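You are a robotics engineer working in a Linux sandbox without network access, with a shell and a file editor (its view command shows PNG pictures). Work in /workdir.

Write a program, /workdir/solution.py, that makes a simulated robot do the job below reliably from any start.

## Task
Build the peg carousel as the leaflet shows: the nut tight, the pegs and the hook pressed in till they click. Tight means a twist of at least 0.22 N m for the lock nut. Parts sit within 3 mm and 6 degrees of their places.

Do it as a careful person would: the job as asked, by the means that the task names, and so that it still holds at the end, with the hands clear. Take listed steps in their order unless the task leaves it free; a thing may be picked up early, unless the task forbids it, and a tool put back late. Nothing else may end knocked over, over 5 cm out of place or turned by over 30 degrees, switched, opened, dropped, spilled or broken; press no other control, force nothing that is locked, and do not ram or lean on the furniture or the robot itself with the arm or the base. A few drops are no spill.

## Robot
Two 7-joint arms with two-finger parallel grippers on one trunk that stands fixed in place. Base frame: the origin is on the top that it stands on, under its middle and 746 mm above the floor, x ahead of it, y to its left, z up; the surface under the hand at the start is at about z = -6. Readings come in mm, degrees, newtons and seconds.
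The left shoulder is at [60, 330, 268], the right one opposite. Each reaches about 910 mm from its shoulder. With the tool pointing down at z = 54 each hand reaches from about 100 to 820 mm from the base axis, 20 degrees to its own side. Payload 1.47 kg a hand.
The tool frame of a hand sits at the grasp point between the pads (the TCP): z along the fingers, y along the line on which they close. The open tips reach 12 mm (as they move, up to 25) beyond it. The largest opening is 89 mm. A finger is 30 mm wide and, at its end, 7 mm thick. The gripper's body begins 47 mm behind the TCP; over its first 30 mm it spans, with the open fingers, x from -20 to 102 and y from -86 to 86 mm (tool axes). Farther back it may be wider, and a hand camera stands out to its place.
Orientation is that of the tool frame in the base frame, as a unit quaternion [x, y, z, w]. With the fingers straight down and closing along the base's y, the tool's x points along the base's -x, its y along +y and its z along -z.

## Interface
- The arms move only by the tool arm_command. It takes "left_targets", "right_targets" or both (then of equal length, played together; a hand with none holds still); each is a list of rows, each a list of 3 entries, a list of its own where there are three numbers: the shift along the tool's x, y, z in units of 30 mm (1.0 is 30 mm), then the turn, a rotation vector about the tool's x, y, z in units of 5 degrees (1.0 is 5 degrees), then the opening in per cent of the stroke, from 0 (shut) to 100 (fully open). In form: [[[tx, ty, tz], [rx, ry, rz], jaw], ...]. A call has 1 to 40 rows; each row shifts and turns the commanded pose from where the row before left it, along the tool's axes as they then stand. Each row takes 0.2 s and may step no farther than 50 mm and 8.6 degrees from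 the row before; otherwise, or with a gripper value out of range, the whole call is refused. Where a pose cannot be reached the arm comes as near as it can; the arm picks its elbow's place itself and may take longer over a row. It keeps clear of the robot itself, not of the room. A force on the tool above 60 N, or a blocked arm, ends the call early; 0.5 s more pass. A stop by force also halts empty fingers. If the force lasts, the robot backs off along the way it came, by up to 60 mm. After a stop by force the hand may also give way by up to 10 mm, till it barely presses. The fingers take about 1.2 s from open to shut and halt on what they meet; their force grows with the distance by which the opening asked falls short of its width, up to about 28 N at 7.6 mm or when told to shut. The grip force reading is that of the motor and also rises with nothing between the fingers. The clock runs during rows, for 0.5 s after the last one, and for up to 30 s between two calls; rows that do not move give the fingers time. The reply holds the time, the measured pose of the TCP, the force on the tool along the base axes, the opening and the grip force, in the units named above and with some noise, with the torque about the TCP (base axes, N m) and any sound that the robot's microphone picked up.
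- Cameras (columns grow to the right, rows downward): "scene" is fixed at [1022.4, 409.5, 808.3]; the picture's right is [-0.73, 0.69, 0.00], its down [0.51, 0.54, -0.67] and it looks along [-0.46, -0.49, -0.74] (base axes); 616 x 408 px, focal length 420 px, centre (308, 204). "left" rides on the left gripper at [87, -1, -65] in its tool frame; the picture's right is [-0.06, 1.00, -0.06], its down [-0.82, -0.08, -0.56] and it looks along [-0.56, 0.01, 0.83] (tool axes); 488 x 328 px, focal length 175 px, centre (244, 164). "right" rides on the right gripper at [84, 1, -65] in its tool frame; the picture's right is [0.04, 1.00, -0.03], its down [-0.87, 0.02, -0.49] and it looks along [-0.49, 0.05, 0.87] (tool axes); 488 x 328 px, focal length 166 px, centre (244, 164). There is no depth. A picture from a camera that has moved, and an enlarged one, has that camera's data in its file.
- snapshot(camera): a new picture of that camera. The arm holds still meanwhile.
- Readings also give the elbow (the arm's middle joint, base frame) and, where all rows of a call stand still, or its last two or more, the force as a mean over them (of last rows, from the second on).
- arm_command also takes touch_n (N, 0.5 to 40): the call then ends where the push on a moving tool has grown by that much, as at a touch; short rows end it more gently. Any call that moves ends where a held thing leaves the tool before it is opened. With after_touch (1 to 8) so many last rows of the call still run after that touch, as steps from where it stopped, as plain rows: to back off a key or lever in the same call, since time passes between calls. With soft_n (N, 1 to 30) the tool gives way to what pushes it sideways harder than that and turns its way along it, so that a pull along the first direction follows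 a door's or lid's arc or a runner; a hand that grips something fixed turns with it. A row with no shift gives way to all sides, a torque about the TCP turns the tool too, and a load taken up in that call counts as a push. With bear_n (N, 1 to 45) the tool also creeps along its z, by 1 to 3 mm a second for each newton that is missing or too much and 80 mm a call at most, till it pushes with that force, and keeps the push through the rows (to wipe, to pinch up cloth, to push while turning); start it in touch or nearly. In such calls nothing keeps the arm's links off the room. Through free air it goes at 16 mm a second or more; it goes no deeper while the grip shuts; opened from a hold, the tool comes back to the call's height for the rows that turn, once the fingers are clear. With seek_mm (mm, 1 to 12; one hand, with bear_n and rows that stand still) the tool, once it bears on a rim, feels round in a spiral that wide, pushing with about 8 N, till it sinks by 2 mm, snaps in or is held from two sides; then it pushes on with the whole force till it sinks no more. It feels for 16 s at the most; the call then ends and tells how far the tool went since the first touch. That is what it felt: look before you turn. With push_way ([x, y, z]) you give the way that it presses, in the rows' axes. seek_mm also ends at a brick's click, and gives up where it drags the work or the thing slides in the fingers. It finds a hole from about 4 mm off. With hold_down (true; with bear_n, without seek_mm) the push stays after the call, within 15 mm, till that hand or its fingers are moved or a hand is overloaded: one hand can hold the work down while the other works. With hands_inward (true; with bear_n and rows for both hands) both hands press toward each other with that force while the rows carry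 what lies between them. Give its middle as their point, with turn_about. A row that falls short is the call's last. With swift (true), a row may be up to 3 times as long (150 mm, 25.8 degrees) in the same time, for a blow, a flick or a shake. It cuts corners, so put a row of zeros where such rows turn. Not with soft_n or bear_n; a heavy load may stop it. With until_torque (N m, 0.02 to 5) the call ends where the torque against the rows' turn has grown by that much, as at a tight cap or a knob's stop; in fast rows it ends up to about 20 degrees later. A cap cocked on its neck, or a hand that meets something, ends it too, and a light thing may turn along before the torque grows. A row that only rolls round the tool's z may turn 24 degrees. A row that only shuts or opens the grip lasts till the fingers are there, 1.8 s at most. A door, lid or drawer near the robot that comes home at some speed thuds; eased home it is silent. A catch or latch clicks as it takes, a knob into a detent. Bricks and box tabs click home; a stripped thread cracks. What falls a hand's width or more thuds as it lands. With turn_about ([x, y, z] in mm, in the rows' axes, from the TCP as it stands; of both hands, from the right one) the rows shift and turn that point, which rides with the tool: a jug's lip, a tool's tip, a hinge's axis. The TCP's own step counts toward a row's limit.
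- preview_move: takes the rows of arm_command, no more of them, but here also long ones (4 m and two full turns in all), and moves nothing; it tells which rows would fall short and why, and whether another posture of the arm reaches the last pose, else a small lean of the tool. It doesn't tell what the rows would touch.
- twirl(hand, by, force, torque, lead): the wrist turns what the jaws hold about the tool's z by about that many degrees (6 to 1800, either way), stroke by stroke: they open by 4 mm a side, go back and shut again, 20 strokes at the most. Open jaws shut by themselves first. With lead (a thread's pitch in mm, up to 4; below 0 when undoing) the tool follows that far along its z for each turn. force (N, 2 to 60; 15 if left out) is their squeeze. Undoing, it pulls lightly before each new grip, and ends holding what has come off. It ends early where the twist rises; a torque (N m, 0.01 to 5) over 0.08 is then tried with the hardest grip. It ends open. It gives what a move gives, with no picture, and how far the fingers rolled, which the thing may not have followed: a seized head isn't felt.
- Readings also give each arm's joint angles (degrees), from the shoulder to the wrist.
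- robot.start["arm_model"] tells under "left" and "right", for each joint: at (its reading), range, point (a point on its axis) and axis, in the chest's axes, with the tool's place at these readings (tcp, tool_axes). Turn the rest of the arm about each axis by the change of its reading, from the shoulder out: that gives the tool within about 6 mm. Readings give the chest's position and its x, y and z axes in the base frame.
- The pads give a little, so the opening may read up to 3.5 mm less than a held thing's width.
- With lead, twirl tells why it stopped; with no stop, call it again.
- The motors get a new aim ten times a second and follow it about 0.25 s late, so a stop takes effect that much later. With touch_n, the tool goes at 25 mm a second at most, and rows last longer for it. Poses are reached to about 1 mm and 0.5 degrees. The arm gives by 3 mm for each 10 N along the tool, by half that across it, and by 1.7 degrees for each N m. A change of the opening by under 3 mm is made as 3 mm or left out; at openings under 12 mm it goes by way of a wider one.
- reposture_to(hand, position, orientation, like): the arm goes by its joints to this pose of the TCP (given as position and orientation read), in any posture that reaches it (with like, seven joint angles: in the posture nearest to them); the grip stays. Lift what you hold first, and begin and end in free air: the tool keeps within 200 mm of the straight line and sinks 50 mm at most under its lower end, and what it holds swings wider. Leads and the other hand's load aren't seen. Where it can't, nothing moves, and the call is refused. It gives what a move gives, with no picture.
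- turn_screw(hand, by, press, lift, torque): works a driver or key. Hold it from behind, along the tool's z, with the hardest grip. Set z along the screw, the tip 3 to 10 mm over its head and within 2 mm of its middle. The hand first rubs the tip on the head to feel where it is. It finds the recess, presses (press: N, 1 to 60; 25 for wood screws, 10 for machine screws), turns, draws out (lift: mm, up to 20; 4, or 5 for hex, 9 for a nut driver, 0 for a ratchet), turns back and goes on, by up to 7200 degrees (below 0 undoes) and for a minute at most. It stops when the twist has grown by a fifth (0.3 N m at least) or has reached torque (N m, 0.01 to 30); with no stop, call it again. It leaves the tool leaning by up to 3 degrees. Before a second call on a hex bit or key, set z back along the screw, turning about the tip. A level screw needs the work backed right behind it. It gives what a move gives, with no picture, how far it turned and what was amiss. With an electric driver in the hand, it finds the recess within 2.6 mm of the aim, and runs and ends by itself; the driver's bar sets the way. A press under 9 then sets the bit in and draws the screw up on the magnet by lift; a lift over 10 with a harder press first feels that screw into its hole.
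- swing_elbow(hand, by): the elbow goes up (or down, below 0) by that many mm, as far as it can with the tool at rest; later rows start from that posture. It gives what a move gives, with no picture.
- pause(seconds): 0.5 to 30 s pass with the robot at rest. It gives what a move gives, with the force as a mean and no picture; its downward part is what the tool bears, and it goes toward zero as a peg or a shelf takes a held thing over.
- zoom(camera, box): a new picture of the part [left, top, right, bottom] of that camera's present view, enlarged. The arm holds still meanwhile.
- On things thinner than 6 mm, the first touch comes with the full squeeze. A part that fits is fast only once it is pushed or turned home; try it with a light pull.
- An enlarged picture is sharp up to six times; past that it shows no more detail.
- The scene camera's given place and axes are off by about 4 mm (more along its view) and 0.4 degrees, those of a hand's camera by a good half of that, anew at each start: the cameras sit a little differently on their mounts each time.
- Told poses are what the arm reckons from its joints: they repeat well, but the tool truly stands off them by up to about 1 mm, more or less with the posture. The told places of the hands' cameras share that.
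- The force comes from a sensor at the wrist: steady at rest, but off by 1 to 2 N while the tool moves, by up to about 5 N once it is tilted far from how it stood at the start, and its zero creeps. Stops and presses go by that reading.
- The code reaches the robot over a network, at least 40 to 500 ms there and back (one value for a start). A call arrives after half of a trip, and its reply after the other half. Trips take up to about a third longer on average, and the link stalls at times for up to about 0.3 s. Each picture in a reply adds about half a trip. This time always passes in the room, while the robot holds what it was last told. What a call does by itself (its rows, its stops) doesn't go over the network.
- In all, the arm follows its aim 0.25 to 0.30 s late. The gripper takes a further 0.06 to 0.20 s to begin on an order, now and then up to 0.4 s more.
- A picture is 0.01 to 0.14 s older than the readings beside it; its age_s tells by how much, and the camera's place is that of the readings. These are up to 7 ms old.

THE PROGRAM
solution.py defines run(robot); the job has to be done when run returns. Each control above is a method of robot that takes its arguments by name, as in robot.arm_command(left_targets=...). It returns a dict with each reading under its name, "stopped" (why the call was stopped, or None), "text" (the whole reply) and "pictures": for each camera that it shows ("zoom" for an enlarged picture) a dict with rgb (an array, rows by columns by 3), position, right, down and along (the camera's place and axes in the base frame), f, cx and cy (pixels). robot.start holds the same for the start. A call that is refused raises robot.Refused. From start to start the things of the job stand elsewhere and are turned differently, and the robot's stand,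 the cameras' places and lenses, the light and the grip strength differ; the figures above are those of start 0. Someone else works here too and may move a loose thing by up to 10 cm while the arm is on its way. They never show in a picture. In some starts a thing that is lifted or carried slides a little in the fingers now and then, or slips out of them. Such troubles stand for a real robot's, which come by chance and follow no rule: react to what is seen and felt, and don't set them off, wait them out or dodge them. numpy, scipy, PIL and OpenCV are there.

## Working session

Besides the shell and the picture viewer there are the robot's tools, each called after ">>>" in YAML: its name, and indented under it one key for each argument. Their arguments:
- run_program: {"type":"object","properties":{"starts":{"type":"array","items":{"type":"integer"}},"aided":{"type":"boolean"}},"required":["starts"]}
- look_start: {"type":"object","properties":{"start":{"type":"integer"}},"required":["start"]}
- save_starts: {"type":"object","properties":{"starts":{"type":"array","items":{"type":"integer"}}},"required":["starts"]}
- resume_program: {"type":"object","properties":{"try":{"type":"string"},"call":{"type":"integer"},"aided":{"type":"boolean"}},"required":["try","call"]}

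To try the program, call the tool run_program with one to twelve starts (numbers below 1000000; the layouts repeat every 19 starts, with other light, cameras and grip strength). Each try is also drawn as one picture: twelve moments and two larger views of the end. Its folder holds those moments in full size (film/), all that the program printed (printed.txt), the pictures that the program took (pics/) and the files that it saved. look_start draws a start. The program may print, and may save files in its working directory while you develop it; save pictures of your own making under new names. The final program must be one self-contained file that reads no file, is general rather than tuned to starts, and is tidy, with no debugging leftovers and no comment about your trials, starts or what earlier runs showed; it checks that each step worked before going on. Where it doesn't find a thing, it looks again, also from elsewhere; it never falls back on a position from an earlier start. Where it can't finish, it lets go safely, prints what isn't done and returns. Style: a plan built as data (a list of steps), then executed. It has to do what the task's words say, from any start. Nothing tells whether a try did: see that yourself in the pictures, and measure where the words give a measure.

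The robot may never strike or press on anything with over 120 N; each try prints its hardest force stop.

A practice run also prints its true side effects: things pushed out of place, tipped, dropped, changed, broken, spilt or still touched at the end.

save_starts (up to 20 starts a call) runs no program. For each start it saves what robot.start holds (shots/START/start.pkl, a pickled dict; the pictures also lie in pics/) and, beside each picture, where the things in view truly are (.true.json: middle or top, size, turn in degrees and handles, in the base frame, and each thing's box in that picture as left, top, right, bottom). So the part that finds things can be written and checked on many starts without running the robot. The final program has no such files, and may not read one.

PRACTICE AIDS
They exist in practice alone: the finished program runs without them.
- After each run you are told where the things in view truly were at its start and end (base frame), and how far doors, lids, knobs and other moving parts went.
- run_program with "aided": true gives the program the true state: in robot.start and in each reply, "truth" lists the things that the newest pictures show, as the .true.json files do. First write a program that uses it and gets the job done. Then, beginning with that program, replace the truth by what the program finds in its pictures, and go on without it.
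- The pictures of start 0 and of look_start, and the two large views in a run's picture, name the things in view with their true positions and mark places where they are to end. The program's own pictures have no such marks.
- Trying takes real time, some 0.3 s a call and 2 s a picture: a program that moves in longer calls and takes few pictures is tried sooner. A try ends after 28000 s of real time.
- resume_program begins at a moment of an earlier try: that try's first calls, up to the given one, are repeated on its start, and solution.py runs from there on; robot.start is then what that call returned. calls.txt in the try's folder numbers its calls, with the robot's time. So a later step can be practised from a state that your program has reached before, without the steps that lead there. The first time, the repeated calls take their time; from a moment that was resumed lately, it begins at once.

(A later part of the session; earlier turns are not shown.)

```bash
cd /workdir; for d in runs/031_*; do echo == $d; grep -E "wrench|TROUBLE|UNDO|FAILED|leant" $d/log.txt | cut -c1-220; done
```

```text
== runs/031_start129
 924  335   wrench [0.00 0.02 0.03 0.04 0.22 0.25 0.19 0.19 0.23 0.27 0.30 0.30 0.39 0.42]
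2386  914 UNDO [0.00 -0.03 -0.06 -0.15 -0.16 -0.17 -0.24 -0.27 -0.23 -0.24 -0.21 -0.18 -0.16 -0.15 -0.12 -0.10 -0.09 -0.08 -0.08 -0.06 -0.06 -0.05 -0.05 -0.04 -0.05]
2458  950   TROUBLE set the hook on: the hook slipped out of the fingers
2583 1013   TROUBLE set the hook on: the right arm was stopped: stopped in row 1 (left hand): the held thing left the tool; the commanded pose is now the measured one
2585 1014   TROUBLE set the hook on: the hook slipped out of the fingers
2798 1134   TROUBLE The carousel is built.
== runs/031_start130
 858  338   wrench [0.00 0.01 0.06 0.19 0.23 0.15 0.19 0.19 0.22 0.32 0.32 0.36 0.37 0.48]
2318  953 UNDO [0.00 -0.11 -0.26 -0.33 -0.40 -0.34 -0.33 -0.34 -0.30 -0.30 -0.25 -0.25 -0.29 -0.27 -0.25 -0.21 -0.19 -0.17 -0.15 -0.11 -0.09 -0.11 -0.11 -0.09 -0.06]
2439 1016   TROUBLE The carousel is built.
== runs/031_start131
 546  227   TROUBLE free what lies under the rack: a yellow peg lay in the way of the yellow peg
 638  264   TROUBLE free what lies under the rack: the yellow peg had to be raked out first
 664  278   TROUBLE free what lies under the rack: the arm has to be taken anew
 816  346   TROUBLE free what lies under the rack: the yellow peg had to be raked out first
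1583  509   wrench [0.00 0.01 0.15 0.18 0.21 0.24 0.25 0.29 0.32 0.33 0.35 0.34 0.34 0.32 0.31 0.28 0.26 0.26 0.23 0.22 0.19 0.14 0.14 0.23 0.34 0.39 0.44]
1879  665   TROUBLE set in yellow peg 6: a hook lay in the way of the yellow peg
2962 1155 UNDO [0.00 -0.08 -0.15 -0.14 -0.12 -0.13 -0.13 -0.16 -0.23 -0.20 -0.20 -0.23 -0.26 -0.27 -0.26 -0.25 -0.21 -0.21 -0.18 -0.17 -0.16 -0.13 -0.11 -0.10 -0.09]
3040 1201   TROUBLE The carousel is built.
== runs/031_start132
1103  345   wrench [0.00 0.03 0.04 0.03 0.03 0.03 0.03 0.04 0.04 0.04 0.04 0.05 0.05 0.04 0.04 0.05 0.04 0.04 0.04 0.04 0.04 0.04 0.03 0.04 0.05 0.05 0.04 0.03 0.03 0.04]
1123  353   TROUBLE tighten the lock nut: the nut is not down and tight
1207  375   wrench [0.00 0.00 0.14 0.18 0.20 0.23 0.24 0.26 0.27 0.27 0.36 0.33 0.35 0.42]
1465  509   TROUBLE set in yellow peg 6: a red peg lay in the way of the yellow peg
1618  586   TROUBLE set in red peg 1: the red peg has to be taken anew
2564 1018 UNDO [-0.03 -0.04 -0.13 -0.17 -0.20 -0.19 -0.22 -0.27 -0.27 -0.24 -0.24 -0.25 -0.21 -0.21 -0.19 -0.19 -0.17 -0.16 -0.15 -0.13 -0.13 -0.11 -0.10 -0.10 -0.08]
2650 1067   TROUBLE The carousel is built.
== runs/031_start133
 234  125   TROUBLE set in arm 3: the arm has to be taken anew
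 872  340   wrench [0.00 0.06 0.05 0.14 0.28 0.30 0.32 0.33 0.39 0.43]
 985  404   TROUBLE set in yellow peg 2: the yellow peg has to be taken anew
1038  428   TROUBLE set in yellow peg 2: the left arm has no free way
2241  989 UNDO [-0.01 -0.05 -0.07 -0.09 -0.16 -0.34 -0.36 -0.35 -0.32 -0.31 -0.28 -0.26 -0.32 -0.40 -0.46 -0.52 -0.53 -0.52 -0.52 -0.48 -0.49 -0.47 -0.41 -0.44 -0.42]
2375 1051   TROUBLE The carousel is built.
== runs/031_start134
 377  173   TROUBLE set in arm 5: the arm has to be taken anew
1118  360   wrench [0.00 0.01 0.11 0.10 0.16 0.19 0.21 0.24 0.25 0.28 0.29 0.31 0.41 0.39 0.37 0.33 0.31 0.28 0.28 0.24 0.23 0.20 0.20 0.17 0.15 0.13 0.11 0.09 0.04 0.06]
1250  422   TROUBLE set in yellow peg 2: the yellow peg has to be taken anew
1564  555   TROUBLE set in yellow peg 6: the fingers shut to 24 mm on the red peg, not 66 mm
1613  578   TROUBLE set in yellow peg 6: the red peg is no longer where it was seen
2980 1087 UNDO [-0.01 -0.01 -0.14 -0.16 -0.17 -0.16 -0.16 -0.17 -0.17 -0.15 -0.15 -0.14 -0.12 -0.11 -0.10 -0.08 -0.08 -0.07 -0.07 -0.05 -0.06 -0.05 -0.06 -0.06 -0.06]
3093 1141   TROUBLE The carousel is built.
== runs/031_start135
 838  309   wrench [0.00 0.03 0.17 0.17 0.29 0.28 0.29 0.34 0.38 0.37 0.43]
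1289  524   TROUBLE set in red peg 1: the red peg has to be taken anew
1635  693   TROUBLE set in red peg 6: a hook lay in the way of the red peg
1658  707   TROUBLE set in red peg 6: the red peg has to be taken anew
1722  740   TROUBLE set in red peg 6: the red peg cannot be seated as it is held
2401  991   TROUBLE straighten arm 5: the arm is not yet straight
2540 1046 UNDO [-0.01 -0.03 -0.14 -0.16 -0.15 -0.17 -0.21 -0.27 -0.25 -0.24 -0.30 -0.36 -0.44 -0.49 -0.54 -0.57 -0.14 -0.14 -0.12 -0.10 -0.10 -0.08 -0.08 -0.08 -0.07]
2610 1080   TROUBLE The carousel is built.
== runs/031_start136
 244  138   TROUBLE set in arm 4: the arm is no longer where it was seen
 301  164       repost l 0  [300.5 175.6 145.6] F [-0.40 -0.20 -0.30] Tz 0.00 w 88.80 J [32, -27, -1, 156, 2, 55, -150]  {'the left forearm leant on something, up to 10 N': ''}
 315  166       repost l 0  [461.6 279.8 287.1] F [-0.60 0.10 -0.10] Tz 0.05 w 88.80 J [-4, -13, -2, 123, 26, 74, -104]  {'the left forearm leant on something, up to 5 N': ''}
1004  404   wrench [0.00 0.04 0.03 0.02 0.26 0.29 0.32 0.34 0.38 0.41 0.44]
1151  485       repost l 0  [566.3 305.3 396.2] F [-1.10 -0.10 0.20] Tz 0.11 w 24.00 J [-15, 17, 1, 73, 35, 105, 68]  {'the left forearm leant on something, up to 7 N': ''}
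1193  506       repost l 0  [521.0 309.2 95.5] F [-1.00 -0.10 -0.10] Tz 0.11 w 88.80 J [-14, 17, 1, 123, 46, 59, 46]  {'the left forearm leant on something, up to 5 N': ''}
1531  649   TROUBLE set in red peg 1: the red peg has to be taken anew
1586  671   TROUBLE set in red peg 1: the red peg slipped out of the fingers
1588  672   TROUBLE set in red peg 1: the right arm was stopped: stopped (right hand): the held thing left the tool; the commanded pose is now the measured one
1886  822   TROUBLE set in red peg 6: a hook lay in the way of the red peg
2619 1128 UNDO [-0.03 -0.07 -0.19 -0.21 -0.21 -0.33 -0.36 -0.36 -0.37 -0.38 -0.42 -0.41 -0.38 -0.35 -0.33 -0.30 -0.31 -0.24 -0.24 -0.21 -0.22 -0.19 -0.20 -0.16 -0.14]
2700 1177   TROUBLE The carousel is built.
== runs/031_start137
 896  335   wrench [0.00 0.01 0.16 0.22 0.25 0.24 0.30 0.33 0.34 0.37 0.39 0.42]
 931  354   TROUBLE set in yellow peg 1: the yellow peg has to be taken anew
1434  626   TROUBLE set in red peg 2: the red peg has to be taken anew
2233  994 UNDO [0.00 -0.03 -0.12 -0.12 -0.13 -0.14 -0.27 -0.27 -0.25 -0.25 -0.20 -0.22 -0.19 -0.18 -0.16 -0.13 -0.12 -0.12 -0.10 -0.09 -0.08 -0.08 -0.07 -0.06 -0.06]
2335 1051   TROUBLE The carousel is built.
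== runs/031_start138
 447  236   TROUBLE set in arm 6: the arm had to be raked out first
 471  249   TROUBLE set in arm 6: the arm has to be taken anew
 531  273       arm_co l 2 {'touch_n': 5} [687.6 -173.5 177.9] F [0.10 -0.20 0.80] Tz -0.02 w 28.10 J [25, 74, -7, 40, 99, 75, -56]  {'the left upper arm leant on something, up to 12 N': ''}
 532  274       arm_co l 1 {'touch_n': 5} [688.8 -174.5 178.6] F [0.10 -0.20 0.50] Tz -0.02 w 28.10 J [25, 74, -7, 39, 99, 75, -55]  {'the left upper arm leant on something, up to 5 N': ''}
 993  389   wrench [0.00 0.01 0.18 0.24 0.29 0.36 0.35 0.40 0.43]
1272  512   TROUBLE set in yellow peg 6: the yellow peg is no longer where it was seen
1328  533   TROUBLE set in yellow peg 6: a hook lay in the way of the yellow peg
2643 1027 UNDO [0.01 -0.07 -0.16 -0.17 -0.15 -0.22 -0.23 -0.25 -0.20 -0.20 -0.18 -0.17 -0.14 -0.12 -0.10 -0.10 -0.09 -0.08 -0.08 -0.08 -0.07 -0.07 -0.07 -0.07 -0.06]
2728 1072   TROUBLE The carousel is built.
```

```bash
cd /workdir && for d in runs/031_start129 runs/031_start133; do echo == $d; grep -E "straighten|calibrated" $d/log.txt | cut -c1-200; done
```

```text
== runs/031_start129
  37   23   calibrated [496.1 66.8 67.7 105.0 -0.17 0.21 0.06 -1.35 0.97 -0.01 -0.06 -0.11 0.12 0.17 -0.21 -0.06 1.11 -2.53 -1.86 -0.07 0.07 -0.07] 0.43
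2079  801   ==== STEP 36 straighten arm 1 t 1404.70
2104  814   straighten 3 right 0.00 100.65 [0.11 0.85 1.38 5.51 2.98 0.11]
2138  825   straightened 100.75 [0.38 0.27 1.61 0.19 2.97 0.09]
2138  825   ==== STEP 37 straighten arm 2 t 1443.10
2166  840   straighten 4 left 0.00 101.15 [0.22 0.80 1.66 0.17 2.54 0.52]
2216  851   straightened 101.03 [0.06 0.10 1.73 0.06 0.19 0.39]
2216  851   ==== STEP 38 straighten arm 3 t 1486.70
2242  864   straighten 2 right 0.00 101.01 [0.36 0.24 1.46 0.38 0.73 0.11]
2282  876   straightened 100.79 [0.78 0.61 0.30 0.15 0.45 0.39]
2282  876   ==== STEP 39 straighten arm 4 t 1526.60
2284  878   ==== STEP 40 straighten arm 5 t 1526.60
2286  880   ==== STEP 41 straighten arm 6 t 1526.60
== runs/031_start133
  54   29   calibrated [542.2 -39.1 66.2 85.8 0.16 -0.38 0.04 -0.52 1.05 0.28 0.03 0.24 0.13 -0.16 0.38 -0.04 0.95 -1.22 0.13 -0.04 0.05 -0.09] 0.46
1933  842   ==== STEP 36 straighten arm 1 t 1293.00
1954  857   straighten 3 right 0.00 84.63 [1.73 2.96 5.06 5.48 2.59 2.45]
1981  868   straightened 84.76 [1.04 2.91 4.66 0.65 2.42 2.52]
1981  868   ==== STEP 37 straighten arm 2 t 1327.00
1997  879   straighten 4 right 0.00 84.62 [0.63 2.87 4.99 0.65 2.29 2.13]
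2029  892   straightened 84.60 [0.64 2.95 4.56 0.45 0.47 2.36]
2029  892   ==== STEP 38 straighten arm 3 t 1356.90
2045  902   straighten 2 right 0.00 84.57 [0.71 2.84 4.58 0.54 1.30 2.25]
2071  912   straightened 84.52 [0.34 2.57 0.56 0.53 0.68 2.21]
2071  912   ==== STEP 39 straighten arm 4 t 1385.10
2089  923   straighten 5 left 0.00 84.48 [0.49 2.79 1.04 0.29 0.84 1.85]
2116  933   straightened 84.51 [0.37 2.79 0.32 0.30 0.37 0.71]
2116  933   ==== STEP 40 straighten arm 5 t 1414.60
2133  944   straighten 1 left 0.00 84.53 [0.49 3.08 0.60 0.35 0.43 0.90]
2168  956   straightened 84.87 [0.05 0.49 0.35 0.01 0.41 0.61]
2168  956   ==== STEP 41 straighten arm 6 t 1445.90
```

```bash
cd /workdir; grep -cE "leant" runs/02[5-9]_*/log.txt runs/03*/log.txt 2>/dev/null | grep -v ":0"; grep -E "leant" runs/02[79]_*/log.txt | cut -c1-240; cat src/a_base.py
```

```text
runs/025_start68/log.txt:2
runs/029_start102/log.txt:2
runs/031_start136/log.txt:4
runs/031_start138/log.txt:2
runs/029_start102/log.txt: 435  223       arm_co l 2  [618.5 379.3 200.3] F [-0.20 0.30 -0.80] Tz 0.03 w 28.10 J [-19, 63, -16, 44, 63, 126, 77] stopped in row 2 (left hand): the arm was blocked (upper arm on something outside); the command
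runs/029_start102/log.txt: 437  224       repost l 0  [607.3 397.0 324.3] F [-1.30 -0.40 -0.50] Tz 0.08 w 28.10 J [-22, 31, 2, 62, 31, 106, 60]  {'the left upper arm leant on something, up to 49 N': '', 'hardest press of base, trunk or arm 
"""Builds the peg carousel: arms, lock nut, yellow pegs, red pegs, hook.

Lengths are in mm, angles in degrees; poses are 4x4 matrices in the base frame.
"""
from collections import namedtuple
from copy import copy
from dataclasses import dataclass
from functools import cached_property, lru_cache, partial
from itertools import islice, product

import cv2
import numpy as np
from numpy.linalg import inv, norm
from scipy.optimize import least_squares
from scipy.spatial.transform import Rotation


class Trouble(Exception):
    """A step did not work out."""


# ---------------------------------------------------------------- poses

def pose(position=(0, 0, 0), axes=np.eye(3)):
    out = np.eye(4)
    out[:3, :3], out[:3, 3] = axes, position
    return out


def shift(x=0.0, y=0.0, z=0.0):
    return pose((x, y, z))


def twist(v):
    """The pose with shift v[:3] and rotation vector v[3:6]."""
    return pose(v[:3], cv2.Rodrigues(np.radians(np.asarray(v[3:6], float)))[0])


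def turn(x=0.0, y=0.0, z=0.0):
    return twist((0, 0, 0, x, y, z))


def untwist(T):
    return np.r_[T[:3, 3], np.degrees(Rotation.from_matrix(T[:3, :3]).as_rotvec())]


def apply(T, points):
    return np.asarray(points, float) @ T[:3, :3].T + T[:3, 3]


def heading(v):
    return np.degrees(np.arctan2(v[1], v[0]))


def wrap(angle, period=360):
    return (angle + period / 2) % period - period / 2


def arccos(c):
    return np.degrees(np.arccos(np.clip(c, -1, 1)))


def line(a, b, pitch):
    """Poses on the straight way from one pose to another, both included."""
    way = untwist(inv(a) @ b)
    return np.array([a @ twist(way * t) for t in np.linspace(0, 1, int(norm(way * (1, 1, 1, 2, 2, 2)) / pitch) + 2)])


def nearness(gap, wanted):
    """A cost that grows from 0 to 1 as a gap shrinks below what is wanted."""
    return np.maximum(1 - gap / wanted, 0)


def lattice(*axes):
    return np.array(list(product(*axes)), float)


DOWN = turn(y=180)


# ---------------------------------------------------------------- arm kinematics

def read_pose(reply, side):
    return pose(reply[side + "_position"], Rotation.from_quat(reply[side + "_orientation"]).as_matrix())


class Chain:
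    """Forward and inverse kinematics of one arm, for many postures at once (radians)."""

    WRIST = 247

    def __init__(self, start, side):
        model, chest = start["arm_model"][side], np.array(start["chest axes"])
        self.zero = np.radians(model["at"])
        self.low, self.high = np.radians(model["range"]).T
        self.points = np.array(model["point"]) @ chest + start["chest position"]
        self.axes = np.array(model["axis"]) @ chest
        self.axes /= norm(self.axes, axis=1)[:, None]
        self.cross = [np.cross(np.eye(3), axis) for axis in self.axes]
        self.tool = read_pose(start, side)

    def forward(self, Q):
        """Tool poses, and each joint's point and axis."""
        T = np.tile(np.eye(4), (len(Q), 1, 1))
        R, t = T[:, :3, :3], T[:, :3, 3]
        points, axes = np.zeros((2, len(Q), 7, 3))
        for j, K in enumerate(self.cross):
            points[:, j], axes[:, j] = R @ self.points[j] + t, R @ self.axes[j]
            a = (Q[:, j] - self.zero[j])[:, None, None]
            R = R @ (np.eye(3) + np.sin(a) * K + (1 - np.cos(a)) * (K @ K))
            t = points[:, j] - R @ self.points[j]
        T[:, :3, :3], T[:, :3, 3] = R, t
        return T @ self.tool, points, axes

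    def solve(self, goals, swivel=0.0):
        """Postures for tool poses, with the elbow up or swivelled aside, and which of them are well within reach."""
        goals = np.reshape(goals, (-1, 4, 4))
        if len(goals) == 0:
            return np.zeros((0, 7)), np.zeros(0, bool)
        wrist = goals[:, :3, 3] - self.WRIST * goals[:, :3, 2] - self.points[0]
        Q = np.tile(np.radians([0, 10, 0, 80, 0, 70, 0]), (len(goals), 1))
        Q[:, 0] = np.arctan2(wrist[:, 1], wrist[:, 0]) * self.axes[0, 2]
        rest = self.forward(Q)[0][:, :3, :3].transpose(0, 2, 1) @ goals[:, :3, :3]
        Q[:, 6] = np.arctan2(rest[:, 1, 0] - rest[:, 0, 1], rest[:, 0, 0] + rest[:, 1, 1])
        Q[:, 6] *= np.sign(self.axes[6] @ self.tool[:3, 2])
        return self.descend(Q, goals, swivel, 22)

    def follow(self, joints, goals):
        """The postures in which straight moves from one posture to these tool poses end."""
        return self.descend(np.tile(joints, (len(goals), 1)), np.asarray(goals), 0, 0)[0]

    def descend(self, Q, goals, swivel, easing):
        """Steps postures toward tool poses; so many of the first steps also ease the elbow toward its swivel."""
        for i in range(30):
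            T, points, axes = self.forward(Q)
            spin = Rotation.from_matrix(goals[:, :3, :3] @ T[:, :3, :3].transpose(0, 2, 1)).as_rotvec()
            error = np.c_[(goals[:, :3, 3] - T[:, :3, 3]) / 300, spin]
            J = np.concatenate([np.cross(axes, T[:, None, :3, 3] - points) / 300, axes], 2)
            ease = ((0, 0, swivel, 0, 0, 0, 0) - Q) * (0, 0, 0.3, 0, 0.05, 0, 0) * (i < easing)
            left = error - np.einsum("njk,nj->nk", J, ease)
            step = ease + (J @ np.linalg.solve(J.transpose(0, 2, 1) @ J + 2e-3 * np.eye(6), left[..., None]))[..., 0]
            Q += step / np.maximum(1, np.abs(step).max(1) / 0.3)[:, None]
            Q[:, 6] = wrap(Q[:, 6], 2 * np.pi)
            Q[:, :6] = np.clip(Q[:, :6], self.low[:6] + np.radians([8, 8, 8, 25, 8, 8]), self.high[:6] - np.radians(8))
        return Q, (norm(error, axis=1) < 0.003) & (np.abs(Q[:, 6]) < self.high[6] - np.radians(15))
```

```bash
cd /workdir && cat src/h_plan.py
```

```text
# ---------------------------------------------------------------- planning grips and ways

# way: the poses from free air to the tool's pose; exit: those that lead back to free air.
Reach = namedtuple("Reach", "cost hand load opening way exit")

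MOST_TILT = 66
HANDOVER_COST = 4
STANDOFF, HOVER = 55, 30
ASTRIDE = 46      # the opening with which the fingers come down round an arm's end
RAKE = (ARM, 0)   # the seat of the arm that is borrowed to rake with


def cheapest(costs, groups, each=1):
    """Indices by rising cost, with at most so many from each group."""
    order = np.lexsort((costs, groups))
    order = order[np.arange(len(order)) - np.searchsorted(groups[order], groups[order]) < each]
    return order[np.argsort(costs[order])]


def trace(way):
    """Closely spaced poses along a way, without its first."""
    return np.concatenate([line(a, b, 6)[1:] for a, b in zip(way, way[1:])])


def room(obstacles, tools, width, load=None):
    """For each tool pose, how near the gripper and its load come to the obstacles."""
    points, palm = hand_points(width)
    points = points if load is None else np.r_[points, load.skin]
    return np.minimum(obstacles.clearance(tools, points), obstacles.clearance(tools, palm, 25) - 5)


class Planner:
    """Chooses grips, postures and ways that are clear of all that the scene holds."""

    def __init__(self, scene, hands):
        self.scene, self.hands = scene, hands

    def other(self, hand):
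        return self.hands[hand is self.hands[0]]

    def by_side(self, part):
        """Both hands, first the one on the part's side."""
        return sorted(self.hands, key=lambda hand: -hand.sign * apply(inv(self.scene.board), part.middle)[0])

    def obstacles(self, hand, *but):
        return union(self.scene.things(*but), self.other(hand).shape)

    def without(self, parts):
        """A planner for the scene as it will be once these loose parts are gone."""
        cleared = copy(self.scene)
        cleared.loose = [part for part in cleared.loose if part not in parts]
        return Planner(cleared, self.hands)

    def route(self, hand, goal):
        """Two poses, above the hand and above the goal, between which the arm can swing; and its last posture."""
        obstacles, here = self.obstacles(hand), hand.pose
        least = min(0, hand.arm_room(obstacles, hand.joints[None])[0] - 3)
        levels = self.scene.board[2, 3] + np.array([-99, 90, 150, 220, 300])
        for margin, back, level, pull in product((16, 8), (0, 90), levels, (0, 0.15, 0.3)):
            ends = [pose((hand.shoulder - T[:3, 3]) * (pull, pull, 0) * (level > T[2, 3]))
                    @ shift(z=max(level - T[2, 3], 0)) @ T for T in np.array([here, goal]) @ shift(z=-back)]
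            Q, free = hand.postures(ends, obstacles)
            Q[:1] = hand.chain.follow(hand.joints, ends[:1])
            if np.allclose(ends[0], here):
                Q[0], free[0] = hand.joints, 1
            if free.min() <= least:
                continue
            swing = np.linspace(*Q, int(np.abs((Q[1] - Q[0]) * (20, 20, 10, 15, 8, 8, 4)).max()) + 3)
            path = np.r_[line(here, ends[0], 20), hand.chain.forward(swing)[0][1:-1], line(ends[1], goal, 20)]
            gaps = room(obstacles, path, hand.width, hand.load)
            gone = np.r_[0, np.cumsum(norm(np.diff(path[:, :3] * (60, 60, 60, 1), axis=0), axis=(1, 2)))]
            wanted = np.minimum(gaps[0] + 0.05 * gone, gaps[-1] + 0.05 * (gone[-1] - gone)).clip(max=margin) - 2
            if (gaps > wanted).all() and hand.arm_room(obstacles, np.r_[swing, hand.chain.follow(Q[1], [goal])]).min() > least:
                return *ends, Q[1]
        return None

    def vantage(self, hand, points, distance, earlier):
        """The tool pose whose camera best shows what the earlier photos show little of, or from one side only."""
        things, middle = self.scene.things(), points.mean(0)
        screens = things[things.distances(points).min(1) > -1]
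        angles = lattice(range(0, 360, 30), (12, 30, 45, 58), (0, 90, 180, 270), (14, 35))
        tools = np.array([hand.facing(middle, distance, *some) for some in angles])
        obstacles = self.obstacles(hand)
        costs = hand.effort(tools, obstacles) + angles[:, 1] / 20
        usable = np.flatnonzero((costs < 9) & (obstacles.clearance(tools, hand_outposts(hand.width), 50) > 45))
        usable = usable[cheapest(costs[usable], usable // 8, 2)]
        if len(usable) == 0:
            raise Trouble(f"the {hand.side} hand has no place to look from")
        worth = np.array([hand.view(tools[k]).behind(screens).sees(points) for k in usable], float)
        sights = (tools[usable] @ hand.mount)[:, :3, 3] - middle
        for photo in earlier:
            sight = photo.T[:3, 3] - middle
            apart = arccos(sights @ sight / distance / norm(sight))
            worth *= np.where(photo.behind(screens).sees(points), 0.05 + 0.45 * (apart[:, None] / 60).clip(max=1), 1)
        return tools[usable[np.argmax(np.log(worth.sum(1) + 1e-9) - 0.08 * costs[usable])]]

    def seating(self, hand, load, seat):
        """The pose of the part at its seat in which this hand best brings it there, if there is one."""
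        if load.pinch is not load.kind.pinches[0] or arccos(-load.T[2, 2]) > load.kind.lean + 10:
            return None
        places = np.array([seat @ turn(z=spin) for spin in load.kind.spins])
        tools, obstacles = places @ inv(load.T), self.scene.things()
        costs = np.maximum(*(hand.effort(shift(z=z) @ tools, obstacles) for z in (0, load.kind.entry + 30)))
        gaps = np.minimum(*(room(obstacles, tools, load.pinch.width + extra) for extra in (0, RELEASE)))
        costs += np.where(gaps > 0.3, 2 * nearness(gaps, 4), np.inf)
        return places[costs.argmin()] if np.isfinite(costs.min()) else None

    def meeting(self, giver, load, seat):
        """Where the giver holds its load out, and the other hand's reach for a grip that can seat it."""
        taker, kind, table = self.other(giver), load.kind, grips(load.kind)
        body = union(PALM, fingers(load.pinch.width), fingers(load.pinch.width + OPENINGS[0]))
        frames = [load.T @ turn(z=spin) for spin in (range(0, 180, 30) if kind.is_round else [0])]
        frame, grip = lattice(range(len(frames)), np.flatnonzero(table.seats)).astype(int).T
        tools = np.array(frames)[frame] @ table.tools[grip]
        opening = kind.pinches[0].width + OPENINGS[0]
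        gaps = body.clearance(tools, hand_outposts(opening))
        costs = table.costs[grip] + arccos(-table.tools[grip, 2, 2]) / 20 + 3 * nearness(gaps, 8) + 99 * (gaps < 2)
        tried = 0
        for k in cheapest(costs, 10000 * frame + table.groups[grip])[:30]:
            taken = Part(kind, inv(table.tools[grip[k]]), kind.pinches[0])
            path = line(tools[k] @ shift(z=-STANDOFF), tools[k], 12)
            if room(body, path, opening).min() < 2 or room(body, tools[k], taken.pinch.width)[0] < 2:
                continue
            tried += 1
            if tried < 9 and self.seating(taker, taken, seat) is not None:
                place = self.meeting_place(giver, load, path)
                if place is not None:
                    return place, Reach(costs[k], taker, taken, opening, place @ path[[0, -1]], [])
        return None

    def meeting_place(self, giver, load, path):
        """A pose of the giver, low and beside the carousel, at which the taker can follow a path in its frame."""
        taker, board, things = self.other(giver), self.scene.board, self.scene.things()
        across = Rotation.align_vectors([(0, giver.sign, 0)], [path[0, :3, 2] - (0, 0, 1)])[0].as_matrix()
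        turns = np.array([turn(z=yaw) @ turn(x=tilt) @ turn(y=roll) @ pose(axes=across)
                          for yaw, tilt, roll in product((-50, -25, 0, 25, 50), (-25, 0, 25), range(0, 360, 20))])
        turns = turns[(turns[:, 2, 2] < 0.2) & ((turns @ path[0])[:, 2, 2] < 0.2)]
        spots = lattice((-160, 160), (-90, 0), (20, 70, 130))
        places = np.concatenate([pose(spot) @ turns for spot in apply(board, spots)])
        costs = giver.effort(places, things) + (places[:, 2, 3] - board[2, 3]) / 80
        for hand, T in ((taker, path[0]), (taker, path[-1]), (giver, shift(z=-STANDOFF))):
            best = np.argsort(costs)[:len(costs) // 2]
            places, costs = places[best], costs[best] + hand.effort(places[best] @ T, things) / 2
        for place in places[np.argsort(costs)[:np.isfinite(costs).sum()]]:
            if (room(things, [place, place @ shift(z=-STANDOFF)], 50, load).min() > 15
                    and room(things, place @ path[[0, -1]], 50).min() > 15
                    and taker.postures(place @ path[-1], giver.shape_at(place, giver.postures(place, things)[0][0]))[1] > 7):
                return place
        return None

    def reaches(self, hand, part, allowed=True):
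        """The ways in which a hand can take a part up with the grips allowed, best first."""
        kind, table, obstacles = part.kind, grips(part.kind), self.scene.things(part)
        spins = [0]
        if kind.is_round:
            lying = heading(part.T[2]) + np.array([0, -12, 12, -25, 25, -40, 40])
            spins = lying if abs(part.T[2, 2]) < 0.9 else range(0, 180, 15)
        frames = [[part.T @ turn(z=spin)] * len(kind.pinches) for spin in spins]
        frames.insert(0, [levelled(frames[0][0], pinch) for pinch in kind.pinches])
        tools = np.array(frames)[:, table.pinches] @ table.tools
        frame, grip = np.nonzero((arccos(-tools[..., 2, 2]) < MOST_TILT) & allowed)
        tools, groups = tools[frame, grip], 10000 * frame + table.groups[grip]
        near = obstacles[obstacles.distances(part.middle)[:, 0] < 160]
        gaps = np.zeros(len(tools))
        for index, pinch in enumerate(kind.pinches):
            for points in (hand_outposts(pinch.width)[:8:3], hand_outposts(pinch.width + OPENINGS[-1])):
                some = (table.pinches[grip] == index) & (gaps >= 0)
                gaps[some] = near.clearance(tools[some], points, 6) - 1
        free = np.flatnonzero(gaps > 0)
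        costs = table.costs[grip] + arccos(-tools[:, 2, 2]) / 30 + 2 * nearness(gaps, 3) + 2 * (frame == 0)
        free = free[cheapest(costs[free], groups[free], 3)]
        costs[free] += hand.effort(tools[free], obstacles)
        exits = self.exits(part, obstacles)
        for k in sorted(free[np.isfinite(costs[free])], key=costs.__getitem__)[:60]:
            load = Part(kind, inv(table.tools[grip[k]]), kind.pinches[table.pinches[grip[k]]])
            found = self.ways(hand, tools[k], load.pinch.width, part, obstacles, exits)
            if found:
                yield Reach(costs[k], hand, load, *found)

    def exits(self, part, obstacles):
        """The series of shifts by which a part itself can come away: straight up, or first a little up and aside."""
        gaps = obstacles.distances(part.skin).min(1)
        touching, around = obstacles[(gaps > -2) & (gaps < 1.5)], obstacles[(gaps >= 1.5) & (gaps < 120)]
        sideways = [(self.scene.board @ turn(z=yaw))[:3, 0] for yaw in range(0, 360, 45) if not part.racked]
        series = [[(0, 0, 70)]] + [[(0, 0, z), far * way + (0, 0, z), far * way + (0, 0, 70)]
                                   for far, way, z in product((20, 45, 75), sideways, (4, 23))]
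        free = []
        for shifts in series:
            path = trace([pose()] + [pose(step) for step in shifts])
            if around.clearance(path, part.skin).min() > 0.5 and (
                    part.racked or touching.clearance(path, part.skin).min() > -2.5):
                free.append(shifts)
        return free

    def ways(self, hand, tool, width, part, obstacles, exits):
        """The opening, the way in and the way out for a grip, if it has them."""
        def first_free(series, things, opening):
            for shifts in series:
                way = np.array([tool] + [pose(step) @ tool for step in shifts])
                path = trace(way)
                if (things.clearance(path, hand_outposts(opening)).min() > 0.7 and room(things, path, opening).min() > 0.7
                        and np.isfinite(hand.effort(way, obstacles)).all()):
                    return way
            return None

        for opening in (min(width + extra, int(STROKE)) for extra in OPENINGS):
            if room(obstacles, tool, opening)[0] > 0.9 and room(obstacles, tool, width)[0] > 0.9:
                way_in = first_free([[-70 * tool[:3, 2]], [(0, 0, 70)], *exits], union(obstacles, part.bulk), opening)
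                way_out = None if way_in is None else first_free(exits, obstacles, width)
                if way_out is not None:
                    return opening, way_in[::-1], way_out[1:]
        return None

    def pick(self, part, seat=None):
        """The best reach for a part: to seat it with the same hand, else with the other, else to lay it elsewhere."""
        table, fallback = grips(part.kind), None
        for hand in self.by_side(part):
            best = next(self.reaches(hand, part), None)
            fallback = fallback or best
            if best and seat is None:
                break
            if best:
                direct = next((reach for reach in islice(self.reaches(hand, part, table.seats), 25)
                               if self.seating(hand, reach.load, seat) is not None), None)
                if direct and direct.cost < best.cost + HANDOVER_COST:
                    return direct
                passed = next((reach for reach in islice(self.reaches(hand, part, table.passes), 5)
                               if self.meeting(hand, reach.load, seat)), None)
                if passed or direct:
                    return passed or direct
        return fallback

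    def easiest(self, parts):
        """Of parts of one kind, the one to take next: upright arms first, but lying pegs while there is most room."""
        order = sorted(parts, key=lambda part: (part.misses // 2, round(part.T[2, 2]) * (-1 if part.kind is ARM else 1)))
        return next((part for part in order if self.pick(part)), order[0])

    def in_the_way(self, part, means):
        """Of the fewest near neighbours without which the means would get at a part, one that can be taken up."""
        gaps = {other: other.bulk.distance(part.skin, 110).min() + 40 * other.racked for other in self.scene.loose}
        near = sorted((other for other in gaps if gaps[other] < 110 and other is not part), key=gaps.get)[:7]
        if not means(self.without(near), part):
            return None
        group = next((near[:count] for count in range(len(near)) if means(self.without(near[:count]), part)), near)
        return next((other for other in reversed(group) if self.pick(other)), None)

    def pulls(self, part):
        """Level shifts that bring a part farther into the open, best first."""
        board, solids, things, found = self.scene.board, self.scene.solids, self.scene.things(part), []
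        column = np.r_[part.skin, part.skin + (0, 0, 45)]
        for yaw, far in product(range(0, 360, 30), (35, 55, 80)):
            pull = far * (board @ turn(z=yaw))[:3, 0]
            before, after = (solids[len(GROUND.poses):].distance(column + step, 30).mean() for step in (0, pull))
            tracks = np.linspace(part.skin, part.skin + pull, far // 4) + (0, 0, 3)
            stuck, bumped = ((shape.distance(tracks).min(0) < 0).mean() for shape in (solids, things))
            brink = apply(inv(board), part.skin + pull)[:, 1].min() - TABLE_EDGE
            found.append((before - after + 80 * stuck + 8 * bumped + far / 12 + 60 * nearness(brink, 70), pull))
        return [pull for cost, pull in sorted(found, key=lambda item: item[0])[:10] if cost < 10]

    def stroke(self, hand, load, part):
        """The way on which the shut fingers, or the tenon of an arm in them, come down behind a part to draw it along.

        It leads over the end of the stroke, over its start and down, and then along the stroke.
        """
        board, things, width = self.scene.board, self.scene.things(part), load.pinch.width if load else 0
        prongs = [shift(z=ARM.entry) @ inv(load.T)] if load else [on_tiptoe(tilt, 0) for tilt in (0, -25, 25, -45, 45)]
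        holds = np.array([pose(axes=board[:3, :3]) @ turn(z=yaw) @ prong for prong in prongs for yaw in range(0, 360, 15)])
        efforts = hand.effort(pose(part.middle) @ holds, things) + arccos(-holds[:, 2, 2]) / 30
        spots = lattice(range(-60, 61, 3), range(-60, 61, 3), (TABLE_TOP + 1.3, MAT_TOP + 1.3))
        spots = apply(board, spots + apply(inv(board), part.middle) * (1, 1, 0))
        spots = spots[self.scene.things().distance(spots + (0, 0, 6)) > 7]
        points = np.r_[hand_outposts(width), load.skin[::3]] if load else hand_outposts(width)
        for pull in self.pulls(part):
            ahead = spots[:, None] + np.outer(range(8, 25, 2), pull / norm(pull))
            depths = np.minimum(*(part.bulk.distance(ahead + (0, 0, z)) for z in (2.5, 7))).min(1)
            spot, hold = np.nonzero(np.outer(depths < -1.5, np.isfinite(efforts)))
            costs = efforts[hold] + np.abs(np.cross(spots[spot] - part.middle, pull)[:, 2]) / norm(pull) / 6
            tools = holds[hold]
            tools[:, :3, 3] += spots[spot]
            gaps = np.minimum(self.scene.things()[len(GROUND.poses):].clearance(tools, points, 4),
                              4 * things.clearance(pose(pull) @ tools, points, 4))
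            free = np.flatnonzero(gaps > 1.5)
            for k, lift in product(free[cheapest((costs - gaps)[free], hold[free], 3)][:25], (80, 24, 17)):
                way = np.array([shift(z=z) @ pose(along * pull) @ tools[k]
                                for along, z in ((1, 90), (1, lift), (0, lift), (0, 0), (1, 0), (1, 90))])
                if (room(things, trace(way), width, load).min() > 0.7 and room(part.bulk, trace(way[:4]), width, load).min() > 1.5
                        and np.isfinite(hand.effort(way, things)).all()):
                    return way[:5]
        return None

    def raking(self, part):
        """A hand and its stroke to rake a part out; and, if fingers will not do, its reach for an arm to rake with."""
        for hand in self.by_side(part):
            way = self.stroke(hand, None, part)
            if way is not None:
                return hand, way, None
        if RAKE in self.scene.built and (NUT, 0) not in self.scene.built:
            hand = self.by_side(part)[0]
            for reach in islice(self.reaches(hand, self.scene.built[RAKE], grips(ARM).pinches == 1), 0, 12, 3):
                way = self.stroke(hand, reach.load, part)
                if way is not None:
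                    return hand, way, reach
        return None

    def resting(self, hand, load):
        """A tool pose that lays the load on a free spot of the mat."""
        kind, board, things = load.kind, self.scene.board, self.scene.things()
        lays = []
        for stance, spin in product(kind.stances, kind.spins if kind.is_round else [0]):
            T = stance @ turn(z=spin) @ pose(-kind.middle)
            pointing = (T @ inv(load.T))[:3, 2]
            askew = max(arccos(-pointing[2]) - 55, 0)
            T = turn(y=askew) @ turn(z=-heading(pointing)) @ T
            tool = shift(z=MAT_TOP - apply(T, kind.skin)[:, 2].min()) @ T @ inv(load.T)
            drop = max(1 - GROUND.clearance(tool, hand_outposts(load.pinch.width))[0], 0)
            cost = drop + apply(tool, load.middle)[2] + arccos(-tool[2, 2]) / 15 + 2 * askew * (kind is HOOK)
            lays.append((cost, shift(z=drop) @ tool))
        spots = lattice(range(-270, 291, 20), range(-100, 101, 20), [0])
        free = things[len(GROUND.poses):].distance(apply(board, spots + (0, 0, MAT_TOP + 15)), 80)
        free = np.minimum(free, JIG.distance(spots, 80))
        spots, free = spots[np.argsort(-free)[:40]], -np.sort(-free)[:40]
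        for _, lay in sorted(lays, key=lambda item: item[0])[:3]:
            tools = np.array([board @ pose(spot) @ turn(z=yaw) @ lay for spot in spots for yaw in range(0, 360, 30)])
            gaps = things[len(GROUND.poses):].clearance(tools, np.r_[load.skin[::4], hand_outposts(50)], 30)
            costs = hand.effort(tools, things) - np.repeat(free, 12) / 20 - gaps / 5
            for k in np.argsort(costs)[:10]:
                path = line(shift(z=4) @ tools[k], shift(z=20) @ tools[k] @ shift(z=-STANDOFF), 10)
                if np.isfinite(costs[k]) and room(things, path, load.pinch.width + RELEASE, load).min() > 2:
                    return tools[k]
        raise Trouble(f"there is no free spot for the {kind.name}")

    def bearing(self, hand, part, obstacles):
        """A cost, and the stand (hand, part, tool pose) in which the shut fingertips rest on a part from above."""
        spot, width, angles = (0, 0, 12), 0, lattice(range(0, 360, 15), (0, -15, 15, -30, 30))
        if part.kind is HOOK:
            spot, width, angles = (0, 0, 22.5), 6, lattice(HOOK.spins, [0])
        if part.kind is ARM:
            spot, angles = (17, 0, 8), lattice(range(0, 360, 20), (-35, 35, -50, 50))
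        top = pose(apply(part.T, spot)) @ turn(z=heading(part.T[:, 0]))
        tools = np.array([top @ turn(z=spin) @ on_tiptoe(tilt, width) for spin, tilt in angles])
        outward, across = (top[:2, 3] - origin[:2] for origin in (hand.shoulder, self.scene.hub[:, 3]))
        costs = np.maximum(*(hand.effort(shift(z=z) @ tools, obstacles) for z in (0, HOVER))) + np.abs(angles[:, 1]) / 8
        costs += np.abs(tools[:, :2, 1] @ outward) / norm(outward) - tools[:, :2, 0] @ across / 200 + norm(outward) / 100
        costs[room(obstacles, tools, width) < 2] = np.inf
        return costs.min(), (hand, part, tools[costs.argmin()])

    def holding_down(self, part, busy, tool):
        """The same for the other hand, while the busy one works round a pose."""
        body = busy.shape_at(tool, busy.postures(tool, self.scene.things())[0][0])
        taken = [body.at(pose(offset)) for offset in lattice((-15, 15), (-15, 15), (-HOVER, HOVER))]
        return self.bearing(self.other(busy), part, union(self.scene.things(part), *taken))

    def pressing(self, part, counterparts):
        """The stands of the hands: one on any of the counterparts, to hold it down, and then one on the part."""
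        options = []
        for hand in self.hands:
            cost, stand = self.bearing(hand, part, self.scene.things(part))
            for counterpart in counterparts:
                extra, hold = self.holding_down(counterpart, hand, stand[2])
                options.append((cost + extra / 2 - norm(counterpart.middle - part.middle) / 15, [hold, stand]))
            if not counterparts:
                options.append((cost, [stand]))
        cost, stands = min(options, key=lambda option: option[0])
        if not np.isfinite(cost):
            raise Trouble(f"no hand can press the {part.kind.name}")
        note(1, 'pressing', [(hand.side, round(arccos(-tool[2, 2]))) for hand, _, tool in stands], cost)
        return stands

    def screwing(self):
        """The hand that turns the nut and its pose at the middle of a stroke; the other's pose astride an arm's end."""
        scene, options = self.scene, []
        sweep = union(disc(114, (95, 175)), disc(64, (55, 350))).at(scene.hub)
        for hand in self.hands:
            outward = heading(scene.hub[:3, 3] - hand.shoulder)
            middle = pose(scene.built[NUT, 0].T[:3, 3] + (0, 0, 5 + tip(36))) @ turn(z=outward + 180) @ DOWN
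            turning = hand.effort(middle, scene.things())[0] + norm(middle[:3, 3] - hand.shoulder) / 200
            for arm in scene.arms.values():
                tools = np.array([arm.T @ shift(EYES[1], 0, 4) @ DOWN @ turn(y=tilt) @ shift(z=-12) @ turn(z=flip)
                                  for tilt, flip in product((40, 50, 60, 68), (0, 180))])
                gaps = np.minimum(room(sweep, tools, 40), 4 * room(scene.things(arm), tools, 40))
                costs = np.maximum(*(self.other(hand).effort(tools @ shift(z=-z), union(sweep, scene.things()))
                                     for z in (0, STANDOFF))) + np.where(gaps > 4, 4 * nearness(gaps, 16), np.inf)
                options.append((turning + costs.min(), hand, middle, tools[costs.argmin()]))
        cost, *choice = min(options, key=lambda option: option[0])
        if not np.isfinite(cost):
            raise Trouble("no hand can steady the carousel")
        return choice

    def straightening(self, spoke):
        """One hand's stand across the hub from an arm; the other's pose astride its outer eye, in its seat's frame."""
        scene, options = self.scene, []
        things = scene.things(scene.arms[spoke], scene.built[RED, spoke])
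        for hand, tilt, flip in product(self.hands, (0, 20, 40), (0, 180)):
            astride = shift(EYES[1], 0, 1) @ DOWN @ turn(y=tilt) @ shift(z=-tip(25)) @ turn(z=flip)
            way = scene.seat(ARM, spoke) @ line(astride, astride @ shift(z=-STANDOFF), 30)
            gap = room(things, way, ASTRIDE).min()
            cost = hand.effort(way, things).max() + norm(way[0, :3, 3] - hand.shoulder) / 60 + tilt / 15
            if gap > 4 and np.isfinite(cost):
                options.append((cost + 4 * nearness(gap, 15), hand, astride, way[0]))
        for _, hand, astride, tool in sorted(options, key=lambda option: option[0]):
            cost, hold = min((self.holding_down(scene.arms[(spoke + k) % 6], hand, tool) for k in (2, 3, 4)),
                             key=lambda option: option[0])
            if np.isfinite(cost):
                return hold, astride
        raise Trouble("the hands cannot get at the arm")
```

```bash
cd /workdir && cat tmp/ev.py | head -40; grep -n "LIMB" -A4 src/b_shapes.py src/d_parts.py | head -40; awk '$2>=162 && $2<=166 || $2>=483 && $2<=486 || $2>=503 && $2<=507' runs/031_start136/log.txt | cut -c1-200; awk '$2>=266 && $2<=278' runs/031_start138/log.txt | cut -c1-200
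```

```text
import sys,re; sys.path.insert(0,'dev')
from lib import *
EV=[]
for f in sorted(glob.glob('runs/01[57]_*/log.txt')):
    run=f.split('/')[1]; c=None; prev={}
    for l in open(f):
        m=re.search(r'(\d+) +repost (.) .*J (\[.*?\])(.*)',l)
        if not m: continue
        if c is None:
            try: c=state(run,3)
            except Exception: c=state(run,2)
        h=c.hands[m[2]=='r']; J=np.radians(eval(m[3])); what=re.search(r'(upper arm|forearm|wrist|blocked;|limit)',m[4])
        EV.append((run,int(m[1]),c,h,J,prev.get(m[2],J),what and what[1])); prev[m[2]]=J
if __name__=='__main__':
  seen=set()
  for run,n,c,h,J,J0,what in EV:
    k=(run,tuple(np.round(J*4)))
    if what and k not in seen:
        seen.add(k); T,P,_=h.chain.forward(J[None]); B=inv(c.scene.board); f=c.scene.furniture
        print(run[2:],n,h.side[0],what,np.degrees(J0[:2]).round(),np.degrees(J[:2]).round(),'sh',apply(B,P[0,1]).round(),'el',apply(B,P[0,3]).round(),'wr',apply(B,P[0,5]).round(),f and f[0].distance(P[0,3],300).round())
  print(h.chain.points,h.chain.axes,np.degrees(h.chain.zero))
src/b_shapes.py:125:# The arm, as balls of radius LIMB: from a joint, so far along one joint's axis and so far outward along another's.
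src/b_shapes.py:126:LIMB = 50
src/b_shapes.py:127:LIMBS = np.array([(1, 2, far, 1, out) for far, out in ((0, -82), (45, -82), (92, -80), (100, -35),
src/b_shapes.py-128-                                                       (130, 0), (190, 0), (260, -10))]
src/b_shapes.py-129-                 + [(3, 3, 0, 3, out) for out in (-15, 55)]
src/b_shapes.py-130-                 + [(5, 4, far, 3, out) for far, out in ((-265, 55), (-265, 0), (-200, 0), (-140, 0))]
src/b_shapes.py-131-                 + [(5, 4, far, 5, out) for far, out in ((-70, 35), (0, 35), (0, -10))] + [(6, 6, -115, 6, 0)])
 291  162       repost l 0  [314.3 88.1 149.4] F [-0.60 -0.10 -0.40] Tz -0.06 w 88.80 J [45, 5, 9, 124, -17, 79, 88]  
 301  164       repost l 0  [300.5 175.6 145.6] F [-0.40 -0.20 -0.30] Tz 0.00 w 88.80 J [32, -27, -1, 156, 2, 55, -150]  {'the left forearm leant on something, up to 10 N': ''}
 302  165     refit yellow peg 0.99 264 [0.23 0.09 0.00 -0.00 0.00 150.0] #39
 303  165     refit red peg 0.99 292 [0.06 0.14 -0.00 0.00 0.00 60.1] #40
 303  165     refit red peg 0.95 167 [0.20 0.12 0.00 0.00 -0.00 120.0] #41
 303  165   survey ((140, 360), (40, 210)) #42
 303  165   found [5, 1, 6, 6, 1]
 315  166       repost l 0  [461.6 279.8 287.1] F [-0.60 0.10 -0.10] Tz 0.05 w 88.80 J [-4, -13, -2, 123, 26, 74, -104]  {'the left forearm leant on something, up to 5 N': ''}
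1137  483       arm_co l 2 {'touch_n': 7} [599.9 164.2 152.4] F [-1.20 0.20 -0.10] Tz 0.17 w 24.00 J [-6, 65, 6, 49, 47, 115, 36]  
1141  484       arm_co l 3  [562.8 245.5 215.5] F [-1.30 0.30 0.20] Tz 0.18 w 24.00 J [-13, 51, 3, 62, 44, 121, 31]  
1151  485       repost l 0  [566.3 305.3 396.2] F [-1.10 -0.10 0.20] Tz 0.11 w 24.00 J [-15, 17, 1, 73, 35, 105, 68]  {'the left forearm leant on something, up to 7 N': ''}
1156  486       arm_co l 3  [554.7 250.5 324.7] F [-0.80 0.00 0.10] Tz 0.09 w 24.00 J [-10, 10, 3, 93, 34, 90, 66]  
1188  504       repost l 0  [546.9 239.3 149.3] F [-0.60 0.00 0.10] Tz -0.03 w 88.80 J [20, 27, 0, 93, -19, 83, -33]  
1189  505     refit yellow peg 0.98 272 [-0.15 0.06 0.42 -1.23 0.20 72.1] #158
1190  505   take yellow peg [300.4 -63.7 -52.4] left cost 6.40 w 20 36 tilt 39.89 2 3 truth [0.18 -0.16 -0.14]
1193  506       repost l 0  [521.0 309.2 95.5] F [-1.00 -0.10 -0.10] Tz 0.11 w 88.80 J [-14, 17, 1, 123, 46, 59, 46]  {'the left forearm leant on something, up to 5 N': ''}
1200  507       arm_co l 1  [520.6 308.8 95.4] F [-1.00 0.10 -0.10] Tz 0.11 w 36.40 J [-14, 17, 1, 123, 46, 59, 46]  
 516  266       arm_co r 2  [582.7 -181.5 154.2] F [-0.50 -0.10 0.00] Tz -0.01 w 24.80 J [13, 30, 1, 86, 1, 78, 11]  
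 519  267       repost r 0  [619.4 -209.0 154.5] F [-0.40 0.10 0.00] Tz -0.13 w 24.80 J [-17, 49, 6, 87, 69, 97, -79]  
 520  268       arm_co r 1  [619.6 -211.2 134.5] F [0.00 -0.10 0.50] Tz -0.09 w 24.80 J [-17, 52, 6, 85, 69, 97, -80]  
 522  269       arm_co l 1  [586.8 243.5 325.9] F [0.10 -0.20 0.30] Tz 0.00 w 28.10 J [-6, 17, 0, 84, 35, 91, 68]  
 526  270       repost l 0  [695.8 -118.7 182.1] F [0.10 -0.10 0.80] Tz -0.02 w 28.10 J [22, 67, -8, 51, 99, 80, -60]  
 527  272     refit arm 0.92 482 [-0.34 0.50 -0.85 -0.19 -0.52 -0.15] #54
 531  273       arm_co l 2 {'touch_n': 5} [687.6 -173.5 177.9] F [0.10 -0.20 0.80] Tz -0.02 w 28.10 J [25, 74, -7, 40, 99, 75, -56]  {'the left upper arm leant on something, up to 12 N': ''}
 532  274       arm_co l 1 {'touch_n': 5} [688.8 -174.5 178.6] F [0.10 -0.20 0.50] Tz -0.02 w 28.10 J [25, 74, -7, 39, 99, 75, -55]  {'the left upper arm leant on something, up to 5 N': ''}
 534  275       arm_co l 1  [689.0 -174.3 178.7] F [0.20 0.10 0.70] Tz -0.12 w 11.90 J [25, 74, -7, 39, 98, 75, -55]  
 535  276       arm_co r 1  [618.6 -210.7 133.6] F [-0.40 -0.20 0.40] Tz -0.14 w 40.50 J [-17, 51, 6, 85, 69, 97, -80]  
 539  277       arm_co r 2 {'touch_n': 7} [624.9 -266.3 136.9] F [-0.50 0.20 0.20] Tz -0.13 w 40.80 J [-22, 55, 5, 79, 66, 102, -78]  
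 543  278       repost r 0  [578.8 -351.1 324.7] F [-0.30 0.00 0.30] Tz -0.04 w 40.50 J [-16, 20, -1, 78, 33, 100, 59]  
```

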